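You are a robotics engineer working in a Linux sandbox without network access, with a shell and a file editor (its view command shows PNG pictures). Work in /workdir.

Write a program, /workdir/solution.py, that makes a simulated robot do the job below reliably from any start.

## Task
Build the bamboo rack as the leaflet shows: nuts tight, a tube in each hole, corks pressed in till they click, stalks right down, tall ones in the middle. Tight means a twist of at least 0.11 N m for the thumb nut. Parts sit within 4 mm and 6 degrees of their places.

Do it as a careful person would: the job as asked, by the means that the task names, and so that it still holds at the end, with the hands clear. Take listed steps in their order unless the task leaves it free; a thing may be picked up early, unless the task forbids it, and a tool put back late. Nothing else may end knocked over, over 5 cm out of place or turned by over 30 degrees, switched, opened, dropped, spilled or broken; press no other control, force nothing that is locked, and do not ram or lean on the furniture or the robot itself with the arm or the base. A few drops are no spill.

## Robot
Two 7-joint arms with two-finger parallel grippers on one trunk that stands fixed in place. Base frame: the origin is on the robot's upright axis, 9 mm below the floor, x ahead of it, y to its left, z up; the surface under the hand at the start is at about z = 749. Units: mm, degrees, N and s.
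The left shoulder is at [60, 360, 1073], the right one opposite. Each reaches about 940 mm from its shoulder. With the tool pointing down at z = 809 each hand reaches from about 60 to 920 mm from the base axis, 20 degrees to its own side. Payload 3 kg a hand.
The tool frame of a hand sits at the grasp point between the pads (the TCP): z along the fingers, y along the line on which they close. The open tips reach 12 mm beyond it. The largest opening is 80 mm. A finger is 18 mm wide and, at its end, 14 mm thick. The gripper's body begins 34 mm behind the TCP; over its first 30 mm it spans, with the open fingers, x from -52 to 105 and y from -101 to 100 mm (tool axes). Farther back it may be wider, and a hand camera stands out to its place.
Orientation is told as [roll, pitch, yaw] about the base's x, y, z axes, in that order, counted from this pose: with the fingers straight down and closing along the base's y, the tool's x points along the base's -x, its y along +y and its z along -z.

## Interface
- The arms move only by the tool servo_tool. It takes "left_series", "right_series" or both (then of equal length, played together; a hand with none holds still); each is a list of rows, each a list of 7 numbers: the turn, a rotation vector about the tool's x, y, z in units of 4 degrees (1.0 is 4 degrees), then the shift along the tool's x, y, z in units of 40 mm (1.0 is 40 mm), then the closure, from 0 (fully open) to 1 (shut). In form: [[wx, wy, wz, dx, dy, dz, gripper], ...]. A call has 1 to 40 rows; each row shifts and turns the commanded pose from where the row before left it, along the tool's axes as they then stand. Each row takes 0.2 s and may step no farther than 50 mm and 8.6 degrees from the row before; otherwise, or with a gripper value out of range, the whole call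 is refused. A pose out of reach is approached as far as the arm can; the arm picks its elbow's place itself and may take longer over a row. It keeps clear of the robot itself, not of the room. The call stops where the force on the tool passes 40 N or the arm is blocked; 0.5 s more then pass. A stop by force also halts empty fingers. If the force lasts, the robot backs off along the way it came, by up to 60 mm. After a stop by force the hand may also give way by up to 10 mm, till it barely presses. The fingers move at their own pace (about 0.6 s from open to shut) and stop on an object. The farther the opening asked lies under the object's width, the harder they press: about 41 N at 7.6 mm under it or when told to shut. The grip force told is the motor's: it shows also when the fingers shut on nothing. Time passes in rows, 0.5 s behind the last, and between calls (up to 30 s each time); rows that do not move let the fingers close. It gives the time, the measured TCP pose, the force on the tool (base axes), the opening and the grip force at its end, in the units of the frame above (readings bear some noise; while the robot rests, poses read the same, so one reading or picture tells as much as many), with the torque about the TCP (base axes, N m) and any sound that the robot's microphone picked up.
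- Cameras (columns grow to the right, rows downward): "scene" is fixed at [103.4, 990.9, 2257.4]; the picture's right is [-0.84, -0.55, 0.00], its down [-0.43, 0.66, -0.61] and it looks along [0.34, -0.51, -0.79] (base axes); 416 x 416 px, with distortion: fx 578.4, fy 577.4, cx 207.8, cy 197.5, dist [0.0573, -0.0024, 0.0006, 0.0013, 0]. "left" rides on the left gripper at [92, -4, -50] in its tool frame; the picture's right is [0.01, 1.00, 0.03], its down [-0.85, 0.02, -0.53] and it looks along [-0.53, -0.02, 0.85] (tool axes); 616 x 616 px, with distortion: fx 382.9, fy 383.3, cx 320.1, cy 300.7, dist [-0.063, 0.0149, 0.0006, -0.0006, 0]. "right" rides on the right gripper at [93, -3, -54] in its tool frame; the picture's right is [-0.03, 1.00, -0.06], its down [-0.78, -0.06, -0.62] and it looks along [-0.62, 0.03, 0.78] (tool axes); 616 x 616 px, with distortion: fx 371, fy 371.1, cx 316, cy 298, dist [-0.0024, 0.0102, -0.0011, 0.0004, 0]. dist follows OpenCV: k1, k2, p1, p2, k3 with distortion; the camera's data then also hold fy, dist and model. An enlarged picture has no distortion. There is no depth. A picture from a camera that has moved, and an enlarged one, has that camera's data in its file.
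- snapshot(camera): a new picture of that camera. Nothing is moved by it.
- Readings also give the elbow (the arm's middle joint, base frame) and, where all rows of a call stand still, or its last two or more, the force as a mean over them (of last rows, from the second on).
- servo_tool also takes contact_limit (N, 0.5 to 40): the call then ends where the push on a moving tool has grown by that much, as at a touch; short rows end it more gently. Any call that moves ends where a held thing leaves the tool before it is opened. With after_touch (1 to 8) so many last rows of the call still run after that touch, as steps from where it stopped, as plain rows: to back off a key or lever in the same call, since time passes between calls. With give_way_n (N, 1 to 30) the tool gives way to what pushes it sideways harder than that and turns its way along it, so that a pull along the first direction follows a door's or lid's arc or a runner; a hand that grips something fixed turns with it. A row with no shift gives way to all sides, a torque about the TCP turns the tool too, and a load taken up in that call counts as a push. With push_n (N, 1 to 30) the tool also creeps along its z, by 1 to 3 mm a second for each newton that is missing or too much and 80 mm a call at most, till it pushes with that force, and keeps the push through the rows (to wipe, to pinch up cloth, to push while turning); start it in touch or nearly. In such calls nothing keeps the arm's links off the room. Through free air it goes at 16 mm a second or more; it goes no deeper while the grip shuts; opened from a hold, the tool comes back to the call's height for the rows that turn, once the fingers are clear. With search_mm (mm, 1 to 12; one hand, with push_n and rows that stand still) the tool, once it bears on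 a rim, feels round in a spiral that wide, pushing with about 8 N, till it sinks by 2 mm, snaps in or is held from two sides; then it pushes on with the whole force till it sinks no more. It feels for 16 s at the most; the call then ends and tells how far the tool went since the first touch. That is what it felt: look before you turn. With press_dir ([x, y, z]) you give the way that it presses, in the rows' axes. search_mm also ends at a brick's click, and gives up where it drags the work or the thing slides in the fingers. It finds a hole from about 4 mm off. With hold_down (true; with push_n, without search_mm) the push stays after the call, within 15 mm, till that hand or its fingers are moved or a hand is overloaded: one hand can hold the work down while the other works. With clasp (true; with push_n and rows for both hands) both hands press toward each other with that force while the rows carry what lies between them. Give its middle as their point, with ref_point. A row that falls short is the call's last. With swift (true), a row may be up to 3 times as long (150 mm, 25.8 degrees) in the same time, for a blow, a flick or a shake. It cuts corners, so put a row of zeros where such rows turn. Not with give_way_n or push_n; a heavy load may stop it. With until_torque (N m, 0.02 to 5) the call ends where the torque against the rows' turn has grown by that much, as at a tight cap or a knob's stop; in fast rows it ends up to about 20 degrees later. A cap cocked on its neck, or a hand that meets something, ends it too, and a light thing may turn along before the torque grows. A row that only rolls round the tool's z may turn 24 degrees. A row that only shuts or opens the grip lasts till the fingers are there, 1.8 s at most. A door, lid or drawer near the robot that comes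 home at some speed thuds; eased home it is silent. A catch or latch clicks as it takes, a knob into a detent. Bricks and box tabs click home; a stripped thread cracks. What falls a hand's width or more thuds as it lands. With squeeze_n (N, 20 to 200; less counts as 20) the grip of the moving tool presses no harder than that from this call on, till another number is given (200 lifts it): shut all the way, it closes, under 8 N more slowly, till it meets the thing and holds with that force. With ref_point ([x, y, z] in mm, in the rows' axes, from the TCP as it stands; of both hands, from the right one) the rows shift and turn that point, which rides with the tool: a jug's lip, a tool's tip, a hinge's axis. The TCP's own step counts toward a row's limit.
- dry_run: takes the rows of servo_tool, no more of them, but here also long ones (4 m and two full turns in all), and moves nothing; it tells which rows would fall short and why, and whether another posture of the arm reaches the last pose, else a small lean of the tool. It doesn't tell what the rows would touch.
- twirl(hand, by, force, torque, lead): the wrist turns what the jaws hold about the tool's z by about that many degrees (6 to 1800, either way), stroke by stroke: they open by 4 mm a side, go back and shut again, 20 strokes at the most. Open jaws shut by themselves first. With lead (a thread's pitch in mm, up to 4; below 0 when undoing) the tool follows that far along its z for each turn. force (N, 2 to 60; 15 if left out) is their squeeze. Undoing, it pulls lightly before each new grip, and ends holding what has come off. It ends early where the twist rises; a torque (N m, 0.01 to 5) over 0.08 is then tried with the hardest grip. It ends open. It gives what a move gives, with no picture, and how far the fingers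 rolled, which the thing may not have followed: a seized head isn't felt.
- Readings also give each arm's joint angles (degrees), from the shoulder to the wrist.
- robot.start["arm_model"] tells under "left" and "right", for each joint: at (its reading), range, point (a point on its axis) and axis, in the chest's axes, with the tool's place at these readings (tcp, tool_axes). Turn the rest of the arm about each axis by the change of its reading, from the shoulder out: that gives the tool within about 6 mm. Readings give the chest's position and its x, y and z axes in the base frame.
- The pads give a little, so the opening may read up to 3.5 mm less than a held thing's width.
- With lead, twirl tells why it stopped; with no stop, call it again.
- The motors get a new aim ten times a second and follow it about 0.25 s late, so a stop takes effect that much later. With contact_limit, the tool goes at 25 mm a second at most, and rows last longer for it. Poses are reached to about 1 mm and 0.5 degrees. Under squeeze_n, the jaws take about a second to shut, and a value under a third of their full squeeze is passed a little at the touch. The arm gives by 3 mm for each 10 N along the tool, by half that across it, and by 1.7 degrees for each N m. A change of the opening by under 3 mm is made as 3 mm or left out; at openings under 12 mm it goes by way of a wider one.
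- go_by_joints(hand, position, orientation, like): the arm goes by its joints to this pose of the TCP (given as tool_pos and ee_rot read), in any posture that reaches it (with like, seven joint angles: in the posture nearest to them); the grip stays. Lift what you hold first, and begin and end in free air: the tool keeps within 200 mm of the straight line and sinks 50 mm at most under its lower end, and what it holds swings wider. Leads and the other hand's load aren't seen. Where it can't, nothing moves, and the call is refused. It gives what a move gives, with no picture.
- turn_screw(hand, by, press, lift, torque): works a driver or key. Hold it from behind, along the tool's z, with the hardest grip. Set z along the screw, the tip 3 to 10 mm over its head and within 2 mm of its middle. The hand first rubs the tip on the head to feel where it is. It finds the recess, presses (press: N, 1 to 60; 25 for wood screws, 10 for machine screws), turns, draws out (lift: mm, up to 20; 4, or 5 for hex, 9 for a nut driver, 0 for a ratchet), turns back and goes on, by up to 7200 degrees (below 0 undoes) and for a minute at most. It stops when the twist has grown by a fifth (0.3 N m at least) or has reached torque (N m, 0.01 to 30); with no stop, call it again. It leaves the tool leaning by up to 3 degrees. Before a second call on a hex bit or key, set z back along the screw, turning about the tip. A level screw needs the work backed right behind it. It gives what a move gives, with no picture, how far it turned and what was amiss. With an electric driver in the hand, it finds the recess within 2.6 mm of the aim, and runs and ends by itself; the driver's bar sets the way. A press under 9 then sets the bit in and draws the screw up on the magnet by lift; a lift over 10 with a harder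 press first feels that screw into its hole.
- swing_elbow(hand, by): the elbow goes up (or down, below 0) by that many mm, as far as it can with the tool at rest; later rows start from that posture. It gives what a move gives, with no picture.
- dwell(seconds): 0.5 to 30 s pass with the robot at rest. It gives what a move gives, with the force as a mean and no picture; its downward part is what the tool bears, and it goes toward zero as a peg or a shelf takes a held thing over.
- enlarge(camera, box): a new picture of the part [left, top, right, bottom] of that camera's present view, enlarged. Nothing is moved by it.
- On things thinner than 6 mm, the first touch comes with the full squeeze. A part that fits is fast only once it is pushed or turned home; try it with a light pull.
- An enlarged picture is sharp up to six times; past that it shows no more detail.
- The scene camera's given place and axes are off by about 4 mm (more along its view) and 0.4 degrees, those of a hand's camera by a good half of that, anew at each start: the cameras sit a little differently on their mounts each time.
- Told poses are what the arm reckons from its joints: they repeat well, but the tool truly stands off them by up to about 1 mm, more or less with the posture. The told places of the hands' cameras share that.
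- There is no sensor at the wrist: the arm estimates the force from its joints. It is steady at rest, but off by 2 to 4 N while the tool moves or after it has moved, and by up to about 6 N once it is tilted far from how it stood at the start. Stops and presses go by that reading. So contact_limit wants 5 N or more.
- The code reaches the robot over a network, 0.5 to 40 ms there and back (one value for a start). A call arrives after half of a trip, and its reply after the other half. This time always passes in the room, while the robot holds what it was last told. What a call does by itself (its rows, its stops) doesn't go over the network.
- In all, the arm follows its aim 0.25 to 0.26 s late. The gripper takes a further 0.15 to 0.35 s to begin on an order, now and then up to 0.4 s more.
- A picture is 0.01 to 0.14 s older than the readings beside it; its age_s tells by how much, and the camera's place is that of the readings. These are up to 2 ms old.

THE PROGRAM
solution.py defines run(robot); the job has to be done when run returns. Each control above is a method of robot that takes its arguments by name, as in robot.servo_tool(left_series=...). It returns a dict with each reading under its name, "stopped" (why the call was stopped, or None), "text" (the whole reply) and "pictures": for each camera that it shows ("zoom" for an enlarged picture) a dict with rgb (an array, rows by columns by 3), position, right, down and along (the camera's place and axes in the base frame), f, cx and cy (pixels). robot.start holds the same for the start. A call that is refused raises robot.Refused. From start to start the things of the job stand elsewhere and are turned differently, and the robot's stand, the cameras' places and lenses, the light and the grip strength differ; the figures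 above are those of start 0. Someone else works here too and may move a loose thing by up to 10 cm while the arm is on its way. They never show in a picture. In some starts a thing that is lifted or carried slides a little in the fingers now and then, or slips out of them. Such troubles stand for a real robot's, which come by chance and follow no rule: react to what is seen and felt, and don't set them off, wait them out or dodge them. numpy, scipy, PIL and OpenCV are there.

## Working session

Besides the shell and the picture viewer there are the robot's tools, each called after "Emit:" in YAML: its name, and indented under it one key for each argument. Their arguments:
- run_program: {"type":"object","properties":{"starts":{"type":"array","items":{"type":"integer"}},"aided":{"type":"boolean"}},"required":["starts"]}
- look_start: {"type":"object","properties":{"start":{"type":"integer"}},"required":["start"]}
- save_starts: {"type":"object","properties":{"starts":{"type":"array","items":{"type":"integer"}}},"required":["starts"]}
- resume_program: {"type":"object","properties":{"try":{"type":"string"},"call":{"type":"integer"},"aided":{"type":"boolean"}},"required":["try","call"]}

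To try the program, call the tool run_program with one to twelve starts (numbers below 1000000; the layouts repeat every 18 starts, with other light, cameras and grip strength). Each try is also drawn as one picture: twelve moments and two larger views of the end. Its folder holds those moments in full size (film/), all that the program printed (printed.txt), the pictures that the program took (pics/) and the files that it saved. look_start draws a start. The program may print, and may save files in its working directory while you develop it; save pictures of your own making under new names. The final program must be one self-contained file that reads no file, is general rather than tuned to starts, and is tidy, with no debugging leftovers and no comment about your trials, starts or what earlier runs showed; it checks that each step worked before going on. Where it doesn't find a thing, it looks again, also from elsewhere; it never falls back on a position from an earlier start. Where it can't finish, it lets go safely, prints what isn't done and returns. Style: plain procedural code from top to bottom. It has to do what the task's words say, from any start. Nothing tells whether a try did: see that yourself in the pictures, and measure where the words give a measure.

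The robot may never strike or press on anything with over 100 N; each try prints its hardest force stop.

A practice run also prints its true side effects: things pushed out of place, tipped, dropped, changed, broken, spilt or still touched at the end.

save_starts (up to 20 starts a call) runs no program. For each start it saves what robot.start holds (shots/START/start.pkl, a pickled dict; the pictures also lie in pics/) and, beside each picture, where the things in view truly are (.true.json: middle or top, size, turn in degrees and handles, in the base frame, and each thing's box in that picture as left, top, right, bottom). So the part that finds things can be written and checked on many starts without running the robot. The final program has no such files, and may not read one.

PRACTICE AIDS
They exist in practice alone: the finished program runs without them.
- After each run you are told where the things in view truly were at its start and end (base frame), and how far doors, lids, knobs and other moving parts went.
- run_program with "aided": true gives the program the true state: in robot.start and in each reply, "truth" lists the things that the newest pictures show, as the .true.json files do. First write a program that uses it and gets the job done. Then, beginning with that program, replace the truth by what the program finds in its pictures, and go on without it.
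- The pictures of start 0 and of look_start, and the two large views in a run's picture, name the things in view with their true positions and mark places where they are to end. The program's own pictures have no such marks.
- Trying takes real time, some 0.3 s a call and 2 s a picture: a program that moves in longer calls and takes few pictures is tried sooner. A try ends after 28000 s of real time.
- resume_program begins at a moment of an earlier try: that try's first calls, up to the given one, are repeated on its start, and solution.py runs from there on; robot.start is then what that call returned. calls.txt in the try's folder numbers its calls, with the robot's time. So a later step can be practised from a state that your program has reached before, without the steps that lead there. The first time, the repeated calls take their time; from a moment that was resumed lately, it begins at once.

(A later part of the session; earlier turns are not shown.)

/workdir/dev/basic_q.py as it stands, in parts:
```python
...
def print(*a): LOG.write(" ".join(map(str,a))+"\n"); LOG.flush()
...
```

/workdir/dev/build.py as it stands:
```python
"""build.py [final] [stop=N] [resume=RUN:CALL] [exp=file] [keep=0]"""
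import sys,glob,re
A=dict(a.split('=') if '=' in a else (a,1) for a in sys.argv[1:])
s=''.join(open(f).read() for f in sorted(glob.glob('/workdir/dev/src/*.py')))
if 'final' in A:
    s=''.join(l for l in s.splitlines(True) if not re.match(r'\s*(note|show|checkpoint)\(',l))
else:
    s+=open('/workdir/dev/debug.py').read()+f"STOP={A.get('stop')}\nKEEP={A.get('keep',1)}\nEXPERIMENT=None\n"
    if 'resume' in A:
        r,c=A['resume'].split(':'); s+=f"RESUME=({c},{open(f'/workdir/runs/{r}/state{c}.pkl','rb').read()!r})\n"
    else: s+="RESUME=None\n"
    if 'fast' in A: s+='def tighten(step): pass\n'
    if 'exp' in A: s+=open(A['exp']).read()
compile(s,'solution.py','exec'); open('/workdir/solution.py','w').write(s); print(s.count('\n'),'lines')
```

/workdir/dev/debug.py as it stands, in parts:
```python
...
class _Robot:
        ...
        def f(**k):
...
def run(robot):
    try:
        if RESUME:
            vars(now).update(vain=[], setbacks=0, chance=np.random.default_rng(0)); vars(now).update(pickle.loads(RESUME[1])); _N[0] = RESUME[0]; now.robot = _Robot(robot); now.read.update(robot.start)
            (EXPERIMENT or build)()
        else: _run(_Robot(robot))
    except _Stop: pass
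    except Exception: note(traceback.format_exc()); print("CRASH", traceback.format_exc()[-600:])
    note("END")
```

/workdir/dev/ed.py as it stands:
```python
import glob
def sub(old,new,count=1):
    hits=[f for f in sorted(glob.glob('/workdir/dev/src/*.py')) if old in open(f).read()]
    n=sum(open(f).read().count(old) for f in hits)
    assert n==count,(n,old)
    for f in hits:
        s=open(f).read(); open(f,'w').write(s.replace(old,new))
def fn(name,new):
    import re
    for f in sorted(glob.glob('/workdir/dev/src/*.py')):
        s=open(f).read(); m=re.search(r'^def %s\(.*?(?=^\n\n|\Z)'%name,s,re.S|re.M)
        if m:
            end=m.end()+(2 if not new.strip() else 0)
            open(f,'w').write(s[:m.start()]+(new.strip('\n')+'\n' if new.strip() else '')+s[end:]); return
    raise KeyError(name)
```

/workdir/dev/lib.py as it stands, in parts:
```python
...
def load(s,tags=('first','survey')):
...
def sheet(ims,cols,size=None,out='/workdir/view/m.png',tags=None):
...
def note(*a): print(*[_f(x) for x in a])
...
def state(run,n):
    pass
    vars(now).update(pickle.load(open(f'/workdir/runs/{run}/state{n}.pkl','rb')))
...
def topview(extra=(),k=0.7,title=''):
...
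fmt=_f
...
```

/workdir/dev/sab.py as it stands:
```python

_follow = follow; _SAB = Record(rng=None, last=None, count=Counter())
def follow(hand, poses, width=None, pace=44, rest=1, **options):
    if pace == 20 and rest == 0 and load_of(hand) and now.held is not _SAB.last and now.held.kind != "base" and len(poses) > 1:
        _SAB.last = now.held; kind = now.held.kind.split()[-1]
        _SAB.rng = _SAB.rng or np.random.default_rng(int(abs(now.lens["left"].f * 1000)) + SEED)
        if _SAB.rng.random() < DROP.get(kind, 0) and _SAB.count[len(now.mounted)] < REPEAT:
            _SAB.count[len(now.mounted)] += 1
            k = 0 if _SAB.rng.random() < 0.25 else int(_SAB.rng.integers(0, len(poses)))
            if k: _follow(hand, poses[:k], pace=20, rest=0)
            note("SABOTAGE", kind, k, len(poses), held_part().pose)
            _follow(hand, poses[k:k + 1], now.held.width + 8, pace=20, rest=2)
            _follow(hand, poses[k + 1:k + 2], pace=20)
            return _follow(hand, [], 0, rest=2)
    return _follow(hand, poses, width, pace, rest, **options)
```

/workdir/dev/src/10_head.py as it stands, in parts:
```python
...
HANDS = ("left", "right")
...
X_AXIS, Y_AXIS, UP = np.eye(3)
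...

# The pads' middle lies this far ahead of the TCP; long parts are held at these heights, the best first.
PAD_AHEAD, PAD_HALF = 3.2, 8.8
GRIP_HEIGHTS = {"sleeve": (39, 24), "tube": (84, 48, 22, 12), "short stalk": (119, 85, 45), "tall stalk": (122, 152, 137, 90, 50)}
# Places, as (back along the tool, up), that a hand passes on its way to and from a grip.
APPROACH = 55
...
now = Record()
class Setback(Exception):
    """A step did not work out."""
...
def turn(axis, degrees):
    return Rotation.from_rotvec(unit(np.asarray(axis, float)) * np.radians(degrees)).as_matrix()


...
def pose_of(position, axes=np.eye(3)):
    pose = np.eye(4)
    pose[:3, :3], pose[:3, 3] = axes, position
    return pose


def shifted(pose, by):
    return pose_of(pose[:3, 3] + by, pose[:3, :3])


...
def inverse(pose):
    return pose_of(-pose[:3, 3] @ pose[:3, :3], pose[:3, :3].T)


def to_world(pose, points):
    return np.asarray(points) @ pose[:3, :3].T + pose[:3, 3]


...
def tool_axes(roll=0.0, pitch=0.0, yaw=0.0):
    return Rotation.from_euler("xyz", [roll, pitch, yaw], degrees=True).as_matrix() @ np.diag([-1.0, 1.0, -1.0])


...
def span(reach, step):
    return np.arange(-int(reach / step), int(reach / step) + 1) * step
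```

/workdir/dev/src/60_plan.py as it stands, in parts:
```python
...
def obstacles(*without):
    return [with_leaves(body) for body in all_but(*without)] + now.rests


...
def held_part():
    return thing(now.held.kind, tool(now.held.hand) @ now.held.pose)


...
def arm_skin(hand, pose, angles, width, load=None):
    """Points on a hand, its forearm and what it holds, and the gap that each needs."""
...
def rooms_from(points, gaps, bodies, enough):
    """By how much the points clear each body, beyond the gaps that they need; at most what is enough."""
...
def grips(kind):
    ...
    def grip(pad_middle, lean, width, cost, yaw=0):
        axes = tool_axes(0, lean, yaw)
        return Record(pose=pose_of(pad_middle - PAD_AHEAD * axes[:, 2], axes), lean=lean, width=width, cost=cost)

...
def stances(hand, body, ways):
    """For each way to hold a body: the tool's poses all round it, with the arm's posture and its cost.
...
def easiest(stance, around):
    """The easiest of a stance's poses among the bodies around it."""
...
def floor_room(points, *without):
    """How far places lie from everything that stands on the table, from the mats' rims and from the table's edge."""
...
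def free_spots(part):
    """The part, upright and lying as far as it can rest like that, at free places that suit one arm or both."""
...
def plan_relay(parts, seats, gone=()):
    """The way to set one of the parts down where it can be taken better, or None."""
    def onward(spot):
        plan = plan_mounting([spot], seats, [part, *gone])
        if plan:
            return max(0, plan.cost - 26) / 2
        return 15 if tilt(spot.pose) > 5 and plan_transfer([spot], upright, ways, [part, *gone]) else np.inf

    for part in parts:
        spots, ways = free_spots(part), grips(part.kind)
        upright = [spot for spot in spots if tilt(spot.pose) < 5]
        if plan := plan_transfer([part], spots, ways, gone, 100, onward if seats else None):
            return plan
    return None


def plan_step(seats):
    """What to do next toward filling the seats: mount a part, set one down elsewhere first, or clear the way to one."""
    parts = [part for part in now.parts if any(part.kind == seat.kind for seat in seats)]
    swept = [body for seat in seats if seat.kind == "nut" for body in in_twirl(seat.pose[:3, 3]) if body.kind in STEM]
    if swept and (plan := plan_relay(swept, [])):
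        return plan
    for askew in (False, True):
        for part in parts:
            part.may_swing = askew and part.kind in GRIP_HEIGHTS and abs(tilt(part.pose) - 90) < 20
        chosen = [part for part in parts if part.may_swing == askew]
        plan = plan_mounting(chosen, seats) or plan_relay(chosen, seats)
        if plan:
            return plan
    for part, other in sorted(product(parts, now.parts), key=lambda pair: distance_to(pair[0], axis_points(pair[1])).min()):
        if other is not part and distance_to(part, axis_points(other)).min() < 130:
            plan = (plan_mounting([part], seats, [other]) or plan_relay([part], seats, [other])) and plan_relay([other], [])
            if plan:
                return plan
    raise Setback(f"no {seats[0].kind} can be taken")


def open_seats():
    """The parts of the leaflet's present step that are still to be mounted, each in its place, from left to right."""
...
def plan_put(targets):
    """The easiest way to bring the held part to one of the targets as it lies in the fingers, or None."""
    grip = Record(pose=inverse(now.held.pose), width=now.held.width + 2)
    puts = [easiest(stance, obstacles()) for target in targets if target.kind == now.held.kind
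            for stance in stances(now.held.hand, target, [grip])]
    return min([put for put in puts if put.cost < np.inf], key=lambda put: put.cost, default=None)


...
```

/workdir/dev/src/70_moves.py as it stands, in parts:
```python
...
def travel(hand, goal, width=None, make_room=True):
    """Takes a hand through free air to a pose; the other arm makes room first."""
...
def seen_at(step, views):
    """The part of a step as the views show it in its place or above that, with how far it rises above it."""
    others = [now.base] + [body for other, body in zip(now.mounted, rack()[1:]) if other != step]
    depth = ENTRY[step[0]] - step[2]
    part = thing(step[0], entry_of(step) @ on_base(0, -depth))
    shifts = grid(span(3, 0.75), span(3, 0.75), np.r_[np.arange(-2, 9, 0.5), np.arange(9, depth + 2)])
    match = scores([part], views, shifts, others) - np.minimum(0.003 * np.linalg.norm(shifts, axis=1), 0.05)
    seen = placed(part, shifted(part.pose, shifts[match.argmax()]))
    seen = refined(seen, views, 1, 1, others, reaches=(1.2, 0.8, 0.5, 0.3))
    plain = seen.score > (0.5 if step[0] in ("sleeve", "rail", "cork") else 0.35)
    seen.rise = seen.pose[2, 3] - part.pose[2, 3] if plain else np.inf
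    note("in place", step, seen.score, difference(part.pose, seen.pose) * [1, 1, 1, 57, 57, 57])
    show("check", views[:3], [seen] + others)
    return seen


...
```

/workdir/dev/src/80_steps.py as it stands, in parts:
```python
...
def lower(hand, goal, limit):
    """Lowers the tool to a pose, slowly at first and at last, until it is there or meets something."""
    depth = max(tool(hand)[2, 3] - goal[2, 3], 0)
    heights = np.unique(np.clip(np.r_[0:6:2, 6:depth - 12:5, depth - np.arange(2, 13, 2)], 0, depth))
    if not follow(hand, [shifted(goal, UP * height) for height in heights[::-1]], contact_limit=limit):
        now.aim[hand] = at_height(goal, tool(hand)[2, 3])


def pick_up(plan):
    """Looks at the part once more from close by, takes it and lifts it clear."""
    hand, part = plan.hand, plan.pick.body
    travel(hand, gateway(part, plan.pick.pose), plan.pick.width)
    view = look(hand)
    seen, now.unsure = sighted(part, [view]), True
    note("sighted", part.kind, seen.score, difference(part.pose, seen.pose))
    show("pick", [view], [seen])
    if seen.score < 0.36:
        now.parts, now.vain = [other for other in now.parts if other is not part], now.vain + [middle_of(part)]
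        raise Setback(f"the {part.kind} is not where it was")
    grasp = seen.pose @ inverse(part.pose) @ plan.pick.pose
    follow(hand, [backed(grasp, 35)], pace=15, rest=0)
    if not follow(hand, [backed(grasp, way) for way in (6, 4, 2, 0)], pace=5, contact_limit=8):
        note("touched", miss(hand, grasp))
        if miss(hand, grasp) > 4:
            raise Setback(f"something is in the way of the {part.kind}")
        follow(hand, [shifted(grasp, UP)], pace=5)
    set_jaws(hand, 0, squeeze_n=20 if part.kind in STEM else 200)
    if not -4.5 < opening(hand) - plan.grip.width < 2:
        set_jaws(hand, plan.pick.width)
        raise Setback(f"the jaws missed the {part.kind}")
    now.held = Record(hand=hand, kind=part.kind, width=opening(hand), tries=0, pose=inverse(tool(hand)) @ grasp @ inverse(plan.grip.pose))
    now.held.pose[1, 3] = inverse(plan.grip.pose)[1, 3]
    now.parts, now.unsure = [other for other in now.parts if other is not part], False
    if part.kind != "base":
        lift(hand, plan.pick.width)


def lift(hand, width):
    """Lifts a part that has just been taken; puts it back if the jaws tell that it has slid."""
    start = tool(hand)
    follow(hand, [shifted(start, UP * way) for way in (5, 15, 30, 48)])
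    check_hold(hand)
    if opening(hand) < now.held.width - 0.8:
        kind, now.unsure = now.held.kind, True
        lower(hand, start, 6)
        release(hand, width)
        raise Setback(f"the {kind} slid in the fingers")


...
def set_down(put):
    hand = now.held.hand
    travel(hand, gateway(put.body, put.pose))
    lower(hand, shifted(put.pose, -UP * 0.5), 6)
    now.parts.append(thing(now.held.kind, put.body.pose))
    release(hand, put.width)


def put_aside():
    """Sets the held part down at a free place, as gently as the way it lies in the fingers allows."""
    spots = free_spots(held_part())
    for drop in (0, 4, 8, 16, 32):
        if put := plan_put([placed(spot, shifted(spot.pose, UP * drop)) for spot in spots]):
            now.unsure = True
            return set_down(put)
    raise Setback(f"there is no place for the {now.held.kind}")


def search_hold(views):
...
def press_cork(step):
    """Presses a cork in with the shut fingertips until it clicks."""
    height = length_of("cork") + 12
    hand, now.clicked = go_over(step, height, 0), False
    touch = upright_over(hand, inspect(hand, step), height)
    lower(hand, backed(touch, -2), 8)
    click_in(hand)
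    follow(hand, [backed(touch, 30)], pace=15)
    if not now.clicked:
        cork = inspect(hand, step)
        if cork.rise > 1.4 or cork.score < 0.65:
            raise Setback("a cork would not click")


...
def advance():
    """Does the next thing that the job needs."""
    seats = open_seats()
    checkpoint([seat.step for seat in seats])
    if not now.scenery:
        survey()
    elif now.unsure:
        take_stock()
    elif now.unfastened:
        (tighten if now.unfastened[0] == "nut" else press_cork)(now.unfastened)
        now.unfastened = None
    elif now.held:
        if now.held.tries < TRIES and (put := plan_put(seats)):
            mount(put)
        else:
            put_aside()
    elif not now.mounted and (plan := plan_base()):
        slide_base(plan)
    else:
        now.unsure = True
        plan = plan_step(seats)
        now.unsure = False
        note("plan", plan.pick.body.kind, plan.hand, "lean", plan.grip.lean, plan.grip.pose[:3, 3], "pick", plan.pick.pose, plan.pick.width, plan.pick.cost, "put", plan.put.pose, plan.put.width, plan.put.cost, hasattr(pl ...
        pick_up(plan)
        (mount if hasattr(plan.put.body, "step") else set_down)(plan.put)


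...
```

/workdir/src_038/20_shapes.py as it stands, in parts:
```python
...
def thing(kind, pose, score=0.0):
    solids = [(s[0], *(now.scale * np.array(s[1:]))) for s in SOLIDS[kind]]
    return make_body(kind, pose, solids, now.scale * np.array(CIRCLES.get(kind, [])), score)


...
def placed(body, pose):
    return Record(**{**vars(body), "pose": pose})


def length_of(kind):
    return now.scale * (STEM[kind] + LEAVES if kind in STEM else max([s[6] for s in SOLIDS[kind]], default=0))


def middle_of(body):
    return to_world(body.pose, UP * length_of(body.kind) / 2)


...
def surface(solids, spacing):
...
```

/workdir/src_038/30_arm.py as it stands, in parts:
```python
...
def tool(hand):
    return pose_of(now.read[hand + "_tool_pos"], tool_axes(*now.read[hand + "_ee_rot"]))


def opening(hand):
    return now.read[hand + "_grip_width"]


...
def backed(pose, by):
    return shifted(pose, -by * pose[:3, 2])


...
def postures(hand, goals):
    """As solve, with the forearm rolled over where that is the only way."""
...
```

```bash
cd /workdir/dev; cat lib.py; cat t16.py; ls /workdir/runs | tail -14; for s in 1 41 2; do echo == $s; grep -n "SETBACK" /workdir/runs/042_start$s/log.txt | tail -4; done
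```

```text
import glob,pickle,os,sys,time,json
os.environ.setdefault('OMP_NUM_THREADS','1'); os.environ.setdefault('OPENBLAS_NUM_THREADS','1')
for _f in sorted(glob.glob('/workdir/dev/src/*.py')): exec(compile(open(_f).read(),_f,'exec'))
now.vain=[]; now.setbacks=0; now.chance=np.random.default_rng(0)
np.set_printoptions(precision=2,suppress=True,linewidth=170)
NAMES={'rack base':'base','brass sleeve':'sleeve','tube rail':'rail','glass tube':'tube','short bamboo stalk':'short stalk','tall bamboo stalk':'tall stalk','thumb nut':'nut','cork':'cork'}
def load(s,tags=('first','survey')):
    A=pickle.load(open(f'/workdir/data/{s}/pics.pkl','rb'))
    now.scale=1.0; now.camera_error={h:np.eye(4) for h in HANDS}
    def hands(p):
        if 'read' not in p: return [gripper(pose_of(*p['tool']),80)]
        return [gripper(pose_of(p['read'][h+'_tool_pos'],tool_axes(*p['read'][h+'_ee_rot'])),80) for h in HANDS]
    V=[make_view(p,p['cam'],hands(p)) for p in A if p['tag'] in ('first','survey')]
    f=f'/workdir/data/{s}/cal2.pkl'
    if os.path.exists(f):
        poses,now.camera_error,pts=pickle.load(open(f,'rb'))
        for v,p in zip(V,poses): v.pose=p
    else:
        pts=calibrate(V); pickle.dump(([v.pose for v in V],now.camera_error,pts),open(f,'wb'))
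    if 'geo' in tags: V=[make_view(p,p['cam'],hands(p)) for p in A if p['tag']=='geo' and 'box' in p]
    T=[dict(t,kind=NAMES[t['name']]) for t in A[0]['truth']]
    return V,pts,T
def draw(view,bodies,k=1,col=(255,0,255),spacing=None,im=None):
    if im is None: im=cv2.resize(view.rgb,None,fx=k,fy=k,interpolation=cv2.INTER_CUBIC)
    for b in bodies:
        sp=spacing or max(.5,5*pixel_size(view,b.pose[:3,3])/k)
        P,_=shown_edges(view,[b],sp,[o for o in bodies if o is not b])
        for u in project(view,P): cv2.circle(im,(int(((u[0]+.5)*k-.5)*8),int(((u[1]+.5)*k-.5)*8)),5,col,-1,cv2.LINE_AA,3)
    return im
def sheet(ims,cols,size=None,out='/workdir/view/m.png',tags=None):
    c=[]
    for i,im in enumerate(ims):
        im=np.ascontiguousarray(im[::-1,::-1])
        if size: im=cv2.resize(im,(size,size),interpolation=cv2.INTER_AREA)
        if tags: cv2.putText(im,str(tags[i]),(4,16),0,.5,(255,0,0),2)
        c.append(im)
    while len(c)%cols: c.append(0*c[0])
    cv2.imwrite(out,np.vstack([np.hstack(c[i:i+cols]) for i in range(0,len(c),cols)])[...,::-1])
def cmp(found,T):
    out=[]
    for b in found:
        m=middle_of(b); c=[t for t in T if t['kind']==b.kind]
        t=min(c,key=lambda t:np.linalg.norm(np.array(t['centre'])-m)) if c else None
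        e=np.linalg.norm(np.array(t['centre'])-m) if t else 99
        out.append('%s%.2f/%s%s'%(b.kind[0] if 'stalk' in b.kind else '',b.score,'%.1f'%e if e<20 else '?' if b.kind=='cork' else 'XXX',' t%d'%tilt(b.pose) if tilt(b.pose)>3 else ''))
    return ', '.join(out)
def fixed(s):
    V,pts,T=load(s); f=f'/workdir/data/{s}/fixed.pkl'; c=np.array(T[0]['centre'],float)
    if not os.path.exists(f):
        base=find_boards('base',V,c,(100,100),[T[0]['foot_top_z'][0]],True)[0]; now.scale=base.scale; now.table=base.pose[2,3]
        L=c+[0,290,0];R=c+[0,-290,0]; L[0]=R[0]=730
        rail=find_boards('rail',V,L,(200,200),[now.table+18],True)[0]; now.scale=rail.scale
        sc=find_mat('tube holder',V,L)+find_mat('stalk holder',V,R)
        pickle.dump((now.scale,now.table,[(b.kind,b.pose) for b in [base,rail]+sc]),open(f,'wb'))
    now.scale,now.table,B=pickle.load(open(f,'rb')); B=[thing(*b) for b in B]; now.base=B[0]; B+=find_leaflet(pts,V); now.scenery=B[2:]
    return V,pts,T,B,np.array([730,c[1],0])
exec(open('/workdir/dev/debug.py').read().split('def note')[0].replace('open("log.txt", "w")','None'))
def note(*a): print(*[_f(x) for x in a])
def show(*a): pass
def checkpoint(*a): pass
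def state(run,n):
    pass
    vars(now).update(pickle.load(open(f'/workdir/runs/{run}/state{n}.pkl','rb')))
def shot(run,n):
    d=pickle.load(open(f'/workdir/runs/{run}/d{n:03d}.pkl','rb')); vars(now).update(d['state']); V=[]
    for v in d['views']:
        w=make_view(dict(rgb=cv2.imdecode(v['jpg'],1),f=v['f'],cx=v['centre'][0],cy=v['centre'][1],right=X_AXIS,down=Y_AXIS,along=UP,position=UP),v['hand'],v['hands']); w.pose=v['pose']; V.append(w)
    return V,d['bodies']
COL={'base':(150,90,40),'rail':(190,110,70),'sleeve':(220,170,0),'nut':(255,0,0),'tube':(0,170,200),'cork':(200,0,200),'short stalk':(0,200,0),'tall stalk':(0,110,0),'mat':(215,215,225),'leaflet':(170,170,170),'hand':(0,0,255)}
def topview(extra=(),k=0.7,title=''):
    y0=now.scenery[0].pose[1,3]-290; im=np.full((int(620*k),int(1000*k),3),255,np.uint8)
    px=lambda P:np.int32(np.c_[(y0+500-P[:,1])*k,(1040-P[:,0])*k])
    for b in sorted(obstacles(),key=lambda b:b.kind!='mat')+list(extra):
        for s in b.solids:
            h=cv2.convexHull(px(to_world(b.pose,surface([s],5)))); c=COL.get(b.kind,(90,90,90))
            if b.kind in('hand','leaflet') or 'holder' in b.kind or any(b is e for e in extra): cv2.polylines(im,[h],True,c,1)
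            else: cv2.fillPoly(im,[h],c)
    a=np.radians(np.arange(-80,80,2))
    for h in HANDS: cv2.polylines(im,[px(shoulder(h)[:2]+790*np.c_[np.cos(a),np.sin(a)])],False,(255,150,150),1)
    cv2.polylines(im,[px(to_world(now.table_edge,[[0,-700,0],[0,700,0]]))],False,(0,0,0),1)
    cv2.putText(im,str(title),(4,20),0,.7,(0,0,0),2); return im[::-1,::-1]
fmt=_f
def raw(run,n=14):
    "survey views of a run as the robot gave them"
    state(run,0); fs=[f for f in sorted(glob.glob(f'/workdir/runs/{run}/pics/*.png')) if '/000_' not in f and 'zoom' not in f][:n]; V=[]
    for f in fs:
        p=json.load(open(f[:-4]+'.json')); p['rgb']=cv2.imread(f)[...,::-1].copy(); h='left' if 'left' in f else 'right'
        cam=pose_of(p['position'],Rotation.from_matrix(np.c_[p["right"],p["down"],p["along"]]).as_matrix())
        V.append(make_view(p,h,[gripper(cam@inverse(now.camera[h]),80)]))
    return V
def stocks(run):
    "(state call before, call at the end) of each take_stock of a run"
    import re
    out=[];last=0
    for l in open(f'/workdir/runs/{run}/log.txt'):
        if m:=re.search(r'#(\d+) =====',l): last=int(m[1])
        if m:=re.search(r'#(\d+) stock ',l): out.append((last,int(m[1])))
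    return out
def stock_views(run,a,b):
    state(run,a); now.rests=[thing('rests',r.pose) for r in now.rests]
    C=[int(l.split()[0]) for l in open(f'/workdir/runs/{run}/calls.txt') if 'snapshot' in l or 'enlarge' in l]
    fs=sorted([f for f in glob.glob(f'/workdir/runs/{run}/pics/*.png') if '/000_' not in f],key=lambda f:int(f.split('/')[-1].split('_')[0])); V=[]
    for c,f in zip(C,fs):
        if a<c<=b:
            p=json.load(open(f[:-4]+'.json')); p['rgb']=cv2.imread(f)[...,::-1].copy(); h='left' if 'left' in f else 'right'
            cam=pose_of(p['position'],Rotation.from_matrix(np.c_[p["right"],p["down"],p["along"]]).as_matrix())
            V.append(make_view(p,h,[gripper(cam@inverse(now.camera[h]),80)]))
    return V
def crops(V,B,p,half=40,n=6,size=200):
    ims=[]
    for v in [v for v in V if look_up(v.free,project(v,p))][:n]:
        k=3; r=int(half/pixel_size(v,p)*k); im=cv2.copyMakeBorder(draw(v,B,k),400,400,400,400,0); u=(project(v,p)*k+400).astype(int)
        ims.append(cv2.resize(im[u[1]-r:u[1]+r,u[0]-r:u[0]+r],(size,size)))
    return ims+[np.zeros((size,size,3),np.uint8)]*(n-len(ims))
"""t16.py RUN_startS:kind[:x,y,z] ... : crop of the last stock's raw views around a part"""
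exec(open('lib.py').read())
ims=[];tags=[]
for a in sys.argv[1:]:
    run,kind,*at=a.split(':'); n=int(sorted(glob.glob(f'/workdir/runs/{run}/d*stock.jpg'))[-1].split('/')[-1][1:4])
    V,B=shot(run,n); P=[b for b in now.parts if kind in b.kind]
    print(run,[fmt([b.pose,b.score]) for b in P],'table',fmt(now.table))
    p=np.array(at[0].split(','),float) if at else middle_of(P[-1])
    v=min(V,key=lambda v:np.linalg.norm(project(v,p)-[308,250])+500*(look_up(v.free,project(v,p))==0))
    im=cv2.copyMakeBorder(draw(v,B,2),400,400,400,400,0); u=(project(v,p)*2+400).astype(int)
    ims.append(im[u[1]-170:u[1]+170,u[0]-170:u[0]+170]); tags.append(run)
sheet(ims,min(5,len(ims)),300,tags=tags)
040_start97
041_start21
041_start24
041_start80
041_start82
041_start97
042_start0
042_start1
042_start2
042_start21
042_start24
042_start29
042_start41
042_start58
== 1
365:1341   840 #387 SETBACK no sleeve can be taken
399:1461   930 #427 SETBACK no sleeve can be taken
436:1584  1027 #469 SETBACK no sleeve can be taken
473:1696  1121 #511 SETBACK no sleeve can be taken
== 41
655:1340  1137 #608 SETBACK no tube can be taken
695:1410  1214 #652 SETBACK no tube can be taken
732:1489  1289 #694 SETBACK no tube can be taken
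775:1560  1369 #740 SETBACK no tube can be taken
== 2
994:2190  1716 #905 SETBACK no cork can be taken
1031:2248  1781 #947 SETBACK no cork can be taken
1065:2300  1844 #987 SETBACK no cork can be taken
1102:2351  1908 #1029 SETBACK no cork can be taken
```

```bash
cd /workdir/dev; python3 - <<'EOF'
s=open('lib.py').read()
s=s.replace("""    vars(now).update(pickle.load(open(f'/workdir/runs/{run}/state{n}.pkl','rb')))
""","""    vars(now).update(pickle.load(open(f'/workdir/runs/{run}/state{n}.pkl','rb'))); fix_rests()
def fix_rests(): now.rests=[thing(k,r.pose) for r in now.rests[:1] for k in ('blocks','pegs')]
def last_state(run):
    n=max(int(f.split('state')[-1][:-4]) for f in glob.glob(f'/workdir/runs/{run}/state*.pkl')); state(run,n); return n
""").replace("state(run,a); now.rests=[thing('rests',r.pose) for r in now.rests]","state(run,a)").replace("vars(now).update(d['state']); V=[]","vars(now).update(d['state']); fix_rests(); V=[]")
open('lib.py','w').write(s)
EOF
sed -i 's/plain = seen.score > (0.5 if/plain = seen.score > (0.56 if/' src/70_moves.py
cat > t18.py <<'EOF'
exec(open('lib.py').read())
ims=[]
for run,kind in (('042_start1','sleeve'),('042_start41','tube'),('042_start2','cork')):
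    n=last_state(run); P=[p for p in now.parts if p.kind==kind]; print(run,n,[fmt([p.pose,p.score]) for p in P],fmt(now.table))
    ims.append(topview(k=0.6,title=run))
sheet(ims,3)
EOF
python3 t18.py
```

```text
042_start1 511 ['[<[600.2 176.7 753.8] z[0.62 0.78 0.02] x55> 0.74]'] 748.3
042_start41 740 ['[<[882.6 308.8 752.2] z[0.22 -0.98 -0.02] x12> 0.69]'] 737.3
042_start2 1029 ['[<[947.4 144.9 762.9] z[0 0 -1] x176> 0.71]'] 742.6
```

View /workdir/view/m.png

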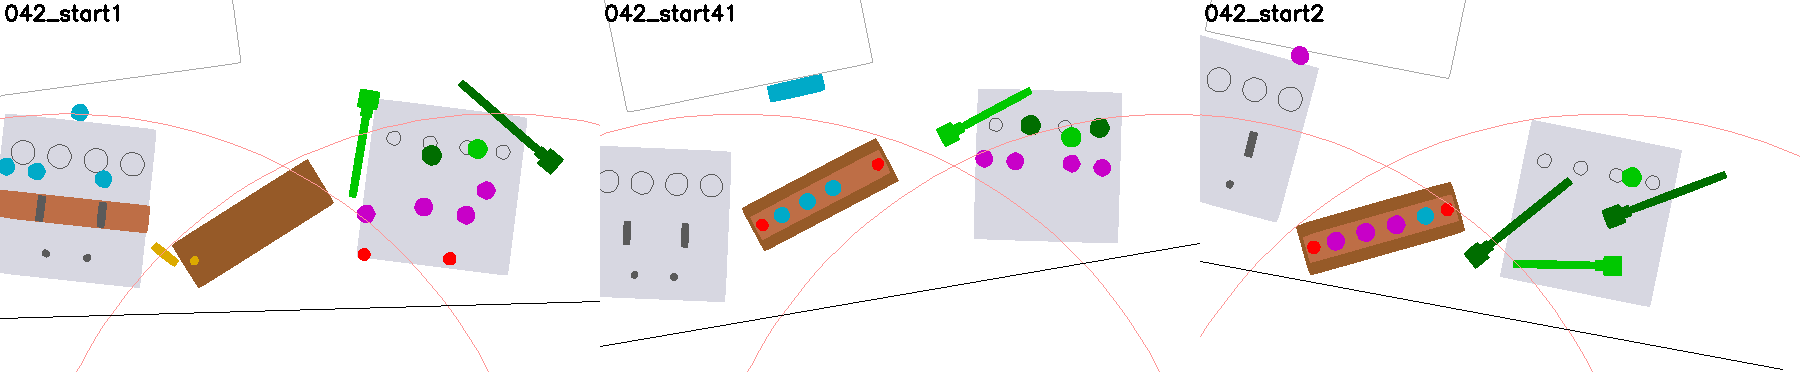

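```bash
cd /workdir/dev; cat > _e.py <<'EOF'
from ed import *
sub('''def plan_step(seats):
    """What to do next toward filling the seats: mount a part, set one down elsewhere first, or clear the way to one."""
    parts = [part for part in now.parts if any(part.kind == seat.kind for seat in seats)]
''','''def plan_drag(parts):
    """The way to draw one of the parts out of a tight place with the shut fingertips on top of it, or None."""
    ways = [Record(pose=pose_of(0, tool_axes(0, lean)) @ pose_of([PAD_HALF * np.sign(lean), 0, -TIP]), width=0)
            for lean in span(60, 10)]
    plans = []
    for part, hand in product(parts, HANDS):
        skin, around = to_world(part.pose, surface(part.solids, 4)), obstacles(part)
        top = thing("hole", pose_of([*middle_of(part)[:2], skin[:, 2].max()]))
        touches = [easiest(stance, around) for stance in stances(hand, top, ways) if top.pose[2, 3] < now.table + 45]
        for touch, azimuth in product([touch for touch in touches if touch.cost < np.inf], range(0, 360, 20)):
            pull = DRAG * turn(UP, azimuth)[:, 0]
            (angles,), (awkward,) = postures(hand, shifted(touch.pose, pull))
            rooms = np.array([[rooms_from(points + share * pull, gaps, around, 0) for share in np.linspace(0, 1, 6)]
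                              for points, gaps in (arm_skin(hand, touch.pose, angles, 0), (skin, np.zeros(len(skin))))])
            if awkward < np.inf and (rooms - rooms[:, :1]).min() > -1:
                cost = touch.cost + awkward - min(floor_room(skin + pull, part).min(), 50)
                plans.append(Record(hand=hand, pose=touch.pose, pull=pull, score=-cost))
    return best_of_plans(plans)


def parts_for(seats):
    return [part for part in now.parts if any(part.kind == seat.kind for seat in seats)]


def plan_step(seats):
    """What to do next toward filling the seats: mount a part, set one down elsewhere first, or clear the way to one."""
    parts = parts_for(seats)
'''.replace('score=-cost','cost=cost').replace('best_of_plans(plans)','min(plans, key=lambda plan: plan.cost, default=None)'))
sub('''    raise Setback(f"no {seats[0].kind} can be taken")
''','''    return None
''')
sub('''# The pads' middle lies this far ahead of the TCP; long parts are held at these heights, the best first.
PAD_AHEAD, PAD_HALF = 3.2, 8.8
''','''# The pads' middle and the fingertips lie this far ahead of the TCP; long parts are held at these heights, the best first.
PAD_AHEAD, TIP, PAD_HALF = 3.2, 12.0, 8.8
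''')
sub('''# Places, as (back along''','''# A part that lies where the jaws cannot get round it is dragged this far.
DRAG = 45
# Places, as (back along''')
sub('''height = length_of("cork") + 12''','''height = length_of("cork") + TIP''')
sub('''    else:
        now.unsure = True
        plan = plan_step(seats)
        now.unsure = False
''','''    elif plan := plan_step(seats):
''')
sub('''        (mount if hasattr(plan.put.body, "step") else set_down)(plan.put)
''','''        deliver = mount if hasattr(plan.put.body, "step") else set_down
        deliver(plan.put)
    else:
        loosen(parts_for(seats))
        raise Setback(f"no {seats[0].kind} can be taken")
''')
sub('''        (tighten if now.unfastened[0] == "nut" else press_cork)(now.unfastened)
''','''        fasten = tighten if now.unfastened[0] == "nut" else press_cork
        fasten(now.unfastened)
''')
sub('''def pick_up(plan):''','''def doubt(parts):
    """Forgets where some parts are, so that they are looked for anew and more closely."""
    now.parts = [other for other in now.parts if all(other is not part for part in parts)]
    now.vain, now.unsure = now.vain + [middle_of(part) for part in parts], True


def loosen(parts):
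    """Drags one of the parts to where the jaws have more room, if the fingertips reach any."""
    plan = plan_drag(parts)
    doubt(parts)
    if plan:
        note("drag", plan.hand, plan.pose, plan.pull)
        travel(plan.hand, backed(shifted(plan.pose, UP * 8), APPROACH), 0)
        follow(plan.hand, [shifted(plan.pose, UP * 8)], pace=12)
        lower(plan.hand, shifted(plan.pose, -UP * 3), 5)
        pressing = shifted(now.aim[plan.hand], -UP * 1.5)
        follow(plan.hand, [pressing, shifted(pressing, plan.pull), shifted(pressing, plan.pull + UP * 25)], pace=5)


def pick_up(plan):''')
sub('''        now.parts, now.vain = [other for other in now.parts if other is not part], now.vain + [middle_of(part)]
''','''        doubt([part])
''')
sub('''    now.held = Record(hand=hand, kind=part.kind, width=opening(hand), tries=0, pose=inverse(tool(hand)) @ grasp @ inverse(plan.grip.pose))
''','''    now.held = Record(hand=hand, kind=part.kind, width=opening(hand), tries=0,
                      pose=inverse(tool(hand)) @ grasp @ inverse(plan.grip.pose),
                      origin=Record(pose=grasp, width=plan.pick.width, body=Record(**vars(seen), hover=LIFT)))
''')
sub('''for way in (5, 15, 30, 48)])''','''for way in (5, 15, 30, LIFT)])''')
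sub('''# A part that lies where the jaws cannot get round it is dragged this far.
DRAG = 45''','''# How far a part is lifted out of its place, and how far it is dragged where the jaws cannot get round it.
LIFT, DRAG = 48, 45''')
fn('put_aside','''def put_aside():
    """Sets the held part down at a free place, as gently as its lie in the fingers allows, or else where it was taken."""
    spots, now.unsure = free_spots(held_part()), True
    puts = (plan_put([placed(spot, shifted(spot.pose, UP * drop)) for spot in spots]) for drop in (0, 4, 8, 16))
    set_down(next(filter(None, puts), now.held.origin))
''')
EOF
python3 _e.py; sed -i 's/now.held.width + 8/min(80, now.held.width + 40)/' sab.py
cat > t18.py <<'EOF'
exec(open('lib.py').read())
ims=[]
for run,kind in (('042_start1','sleeve'),('042_start41','tube'),('042_start2','cork')):
    n=last_state(run); P=[p for p in now.parts if p.kind==kind]; t=time.time(); plan=plan_drag(P)
    print(run,n,[fmt([p.pose,p.score]) for p in P],plan and fmt([plan.hand,plan.pose,plan.pull,plan.cost]),time.time()-t)
    if plan:
        for k in (.3,.6,1):
            M=placed(P[0],shifted(P[0].pose,plan.pull*k)); old=now.parts; now.parts=[p for p in old if p is not P[0]]+[M]
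            print(k,bool(plan_step(open_seats()))); now.parts=old
EOF
python3 t18.py; for s in 1 41 2; do grep -n "no .* can be taken" /workdir/runs/042_start$s/log.txt | head -1; done
```

```text
042_start1 511 ['[<[600.2 176.7 753.8] z[0.62 0.78 0.02] x55> 0.74]'] [left <[614.8 196.6 776.4] z[0.32 -0.56 -0.77] x-60> [-45 0 0] -17.8] 5.028376579284668
0.3 False
0.6 True
1 True
042_start41 740 ['[<[882.6 308.8 752.2] z[0.22 -0.98 -0.02] x12> 0.69]'] [left <[891.9 262.9 780] z[0.56 0.32 -0.77] x30> [-42.3 -15.4 0] -35.8] 1.162304162979126
0.3 False
0.6 True
1 True
042_start2 1029 ['[<[947.4 144.9 762.9] z[0 0 -1] x176> 0.71]'] None 0.033074378967285156
183: 648   372 #179 SETBACK no sleeve can be taken
507:1013   827 #440 SETBACK no tube can be taken
815:1904  1395 #699 SETBACK no cork can be taken
```

```bash
cd /workdir/dev; python3 - <<'EOF'
s=open('debug.py').read()
s=s.replace("now.robot = _Robot(robot); now.read.update(robot.start)\n","now.robot = _Robot(robot); now.read.update(robot.start)\n            now.rests = [thing(k, r.pose) for r in now.rests[:1] for k in ('blocks', 'pegs')]\n")
open('debug.py','w').write(s)
EOF
ls /workdir/runs/042_start1/state*; python3 build.py fast resume=042_start1:179 stop=2
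```

```text
/workdir/runs/042_start1/state0.pkl
/workdir/runs/042_start1/state109.pkl
/workdir/runs/042_start1/state116.pkl
/workdir/runs/042_start1/state156.pkl
/workdir/runs/042_start1/state179.pkl
/workdir/runs/042_start1/state221.pkl
/workdir/runs/042_start1/state263.pkl
/workdir/runs/042_start1/state303.pkl
/workdir/runs/042_start1/state345.pkl
/workdir/runs/042_start1/state387.pkl
/workdir/runs/042_start1/state427.pkl
/workdir/runs/042_start1/state46.pkl
/workdir/runs/042_start1/state469.pkl
/workdir/runs/042_start1/state511.pkl
/workdir/runs/042_start1/state56.pkl
/workdir/runs/042_start1/state69.pkl
2173 lines
```

Emit:
resume_program:
  try: "042_start1"
  call: 179
  aided: true

```text
start 1: the program ran to its end; ended at 902 s after 247 calls; force stops 0; side effects: none; picture: runs/043_start1/film.png
truly, at the start (base frame, mm): rack base middle [726.0, 21.0, 794.0], turned -17.0 degrees; brass sleeve middle [731.0, 337.0, 781.0], turned -82.0 degrees; brass sleeve middle [606.0, 292.0, 781.0], turned -79.0 degrees; tube rail middle [687.0, 350.0, 770.0], turned -96.0 degrees; glass tube middle [761.0, 460.0, 805.0], turned 20.0 degrees; glass tube middle [753.0, 410.0, 805.0], turned 3.0 degrees; glass tube middle [852.0, 338.0, 797.0], turned -73.0 degrees; glass tube middle [741.0, 298.0, 805.0], turned 40.0 degrees; short bamboo stalk middle [801.0, -130.0, 760.0], turned 81.0 degrees; tall bamboo stalk middle [781.0, -248.0, 862.0], turned 90.0 degrees; tall bamboo stalk middle [832.0, -376.0, 763.0], turned -41.0 degrees; short bamboo stalk middle [792.0, -325.0, 846.0], turned 165.0 degrees; thumb nut middle [616.0, -136.0, 762.0], turned 158.0 degrees; thumb nut middle [609.0, -279.0, 762.0], turned -38.0 degrees; cork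 middle [683.0, -139.0, 766.0], turned 47.0 degrees; cork middle [695.0, -235.0, 766.0], turned 130.0 degrees
truly, at the end (base frame, mm): rack base middle [666.0, 50.0, 794.0], turned -58.0 degrees; brass sleeve middle [605.0, 148.0, 794.0], turned 114.0 degrees; brass sleeve middle [728.0, -47.0, 794.0], turned 148.0 degrees; tube rail middle [687.0, 350.0, 770.0], turned -96.0 degrees; glass tube middle [761.0, 460.0, 805.0], turned 20.0 degrees; glass tube middle [753.0, 410.0, 805.0], turned 3.0 degrees; glass tube middle [852.0, 338.0, 797.0], turned -73.0 degrees; glass tube middle [741.0, 298.0, 805.0], turned 40.0 degrees; short bamboo stalk middle [801.0, -131.0, 760.0], turned 81.0 degrees; tall bamboo stalk middle [781.0, -248.0, 862.0], turned 90.0 degrees; tall bamboo stalk middle [832.0, -376.0, 763.0], turned -41.0 degrees; thumb nut middle [616.0, -136.0, 762.0], turned 158.0 degrees; cork middle [683.0, -139.0, 766.0], turned 47.0 degrees; cork middle [695.0, -235.0, 766.0], turned 130.0 degrees; parts board middle [729.0, -267.0, 772.0], turned -97.0 degrees; parts board middle [702.0, 349.0, 760.0], turned -96.0 degrees
Trying again: no sleeve can be taken
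Trying again: the sleeve slipped out
Trying again: the sleeve slipped out
```

```bash
cd /workdir/dev; grep -n -A9 " drag " /workdir/runs/043_start1/log.txt | cut -c1-200; grep -E "plan|SETBACK|closer" /workdir/runs/043_start1/log.txt | cut -c1-220; python3 build.py fast resume=042_start41:440 stop=9
```

```text
37: 373   434 #221 drag left <[615 196.9 776.3] z[0.32 -0.56 -0.77] x-60> [-45 0 0]
38-       471 #222 . servo l 31 [] -> [597.8 227.1 826.1] e[0.5 -0.4 -0.3] F[2.4 -1.2 -1.2] w80.0 
39- 393   471 #222 drifted 0.71 [-36.2 35.1 50 130.2 76.1 7.3 48] [9.32 23.6 2.3 129.4 93.3 28.1 44.8]
40-       473 #223 . servo l 8 [] -> [598.1 225.8 1128.9] e[0.3 -1.3 0.6] F[2 -0.8 -1] w80.0 
41-       475 #224 . go_by l 0 [[position [597.3 227.5 1128.3]] [orientation [-0 40 120]] [like [9.27 -11.1 -1.36 130.9 47 43.5 97.5]]] -> [597 227.7 1128.7] e[-1 1.6 -0.1] F[1.2 -2.8 -0.7] w80.0 
42-       478 #225 . servo l 11 [] -> [596.7 226.9 826.2] e[-0.6 -0.6 -0.2] F[1.3 -1 -1.3] w0.0 
43-       480 #226 . servo l 6 [] -> [614.4 196 783.4] e[-0.6 -0.9 -0.9] F[1 -1.9 -0.9] w0.0 
44-       482 #227 . servo l 9 [[contact_limit 5]] -> [615.1 197 773] e[0.1 0.1 -0.3] F[1.2 -1.7 -0.6] w0.0 
45-       486 #228 . servo l 18 [] -> [570.6 196.4 796.3] e[0.6 -0.5 -0.4] F[1.7 -1.6 -1.9] w0.0 
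46- 404   486 #228 SETBACK no sleeve can be taken
 404   486 #228 SETBACK no sleeve can be taken
 560   597 #282 closer sleeve <[540.7 180 754.5] z[0.23 0.97 0.01] x78> 0.92 [[<[541.1 180.2 755] z[0.22 0.97 0] x78> 1.02]]
 560   597 #282 pic 3 closer
 563   597 #282 plan sleeve left lean 75 [8.87 0 40.8] pick <[550.2 219.9 764.1] z[-0.06 -0.25 -0.97] x77> 27.7 11.9 put <[719.7 -49.3 810.6] z[0.95 0.17 -0.26] x10> 27.7 10.7 True
 577   615 #289 SETBACK the sleeve slipped out
 730   724 #343 closer sleeve <[544.5 201.8 754.4] z[-0.02 1 0] x90> 0.91 [[<[544.9 202 755.3] z[-0.02 1 0] x90> 1.04]]
 730   724 #343 pic 7 closer
 733   724 #343 plan sleeve right lean 75 [8.87 0 40.8] pick <[544.7 210 764.2] z[-0.01 0.26 -0.96] x-88> 27.7 9.07 put <[719.7 -49.3 810.6] z[0.95 0.17 -0.26] x10> 27.7 13.9 True
 755   754 #354 SETBACK the sleeve slipped out
 898   855 #404 closer sleeve <[545.7 173.4 753.9] z[-0.03 1 0.01] x95> 0.93 [[<[546.5 173.4 755.2] z[-0.03 1 0] x90> 1.06]]
 898   855 #404 pic 11 closer
 901   855 #404 plan sleeve left lean -45 [-9.71 0 42.2] pick <[545.2 215.5 764.9] z[0.02 -0.71 -0.71] x-88> 27.7 13.6 put <[718.9 -46 812.1] z[0.7 -0.12 -0.71] x170> 27.7 12.6 True
2173 lines
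```

Emit:
resume_program:
  try: "042_start41"
  call: 440
  aided: true

```text
start 41: the program ran to its end; ended at 1029 s after 77 calls; force stops 0; side effects: none; picture: runs/044_start41/film.png
truly, at the start (base frame, mm): rack base middle [743.0, 208.0, 781.0], turned -62.0 degrees; brass sleeve middle [708.0, 503.0, 768.0], turned 7.0 degrees; brass sleeve middle [540.0, 405.0, 768.0], turned 169.0 degrees; tube rail middle [650.0, 494.0, 759.0], turned -92.0 degrees; glass tube middle [859.0, 592.0, 750.0], turned 87.0 degrees; glass tube middle [735.0, 519.0, 792.0], turned 61.0 degrees; glass tube middle [819.0, 537.0, 784.0], turned 44.0 degrees; glass tube middle [831.0, 475.0, 784.0], turned 1.0 degrees; short bamboo stalk middle [846.0, -55.0, 752.0], turned -151.0 degrees; tall bamboo stalk middle [831.0, -127.0, 846.0], turned 30.0 degrees; tall bamboo stalk middle [828.0, -243.0, 846.0], turned 62.0 degrees; short bamboo stalk middle [811.0, -195.0, 830.0], turned -112.0 degrees; thumb nut middle [685.0, -35.0, 751.0], turned -138.0 degrees; thumb nut middle [675.0, -181.0, 751.0], turned 30.0 degrees; cork middle [775.0, -50.0, 755.0], turned 95.0 degrees; cork middle [772.0, -102.0, 755.0], turned 60.0 degrees
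truly, at the end (base frame, mm): rack base middle [715.0, 222.0, 781.0], turned -62.0 degrees; brass sleeve middle [766.0, 126.0, 781.0], turned -152.0 degrees; brass sleeve middle [665.0, 318.0, 781.0], turned 158.0 degrees; tube rail middle [715.0, 222.0, 809.0], turned -62.0 degrees; glass tube middle [750.0, 157.0, 795.0], turned -109.0 degrees; glass tube middle [739.0, 368.0, 766.0], turned -2.0 degrees; glass tube middle [704.0, 245.0, 795.0], turned 14.0 degrees; glass tube middle [725.0, 201.0, 795.0], turned -19.0 degrees; short bamboo stalk middle [849.0, -53.0, 752.0], turned -152.0 degrees; tall bamboo stalk middle [831.0, -127.0, 846.0], turned 30.0 degrees; tall bamboo stalk middle [827.0, -242.0, 846.0], turned 62.0 degrees; short bamboo stalk middle [811.0, -195.0, 830.0], turned -112.0 degrees; thumb nut middle [665.0, 319.0, 825.0], turned -127.0 degrees; thumb nut middle [919.0, 133.0, 744.0], turned 53.0 degrees; cork middle [772.0, -102.0, 755.0], turned 60.0 degrees; cork middle [767.0, -197.0, 755.0], turned 19.0 degrees
```

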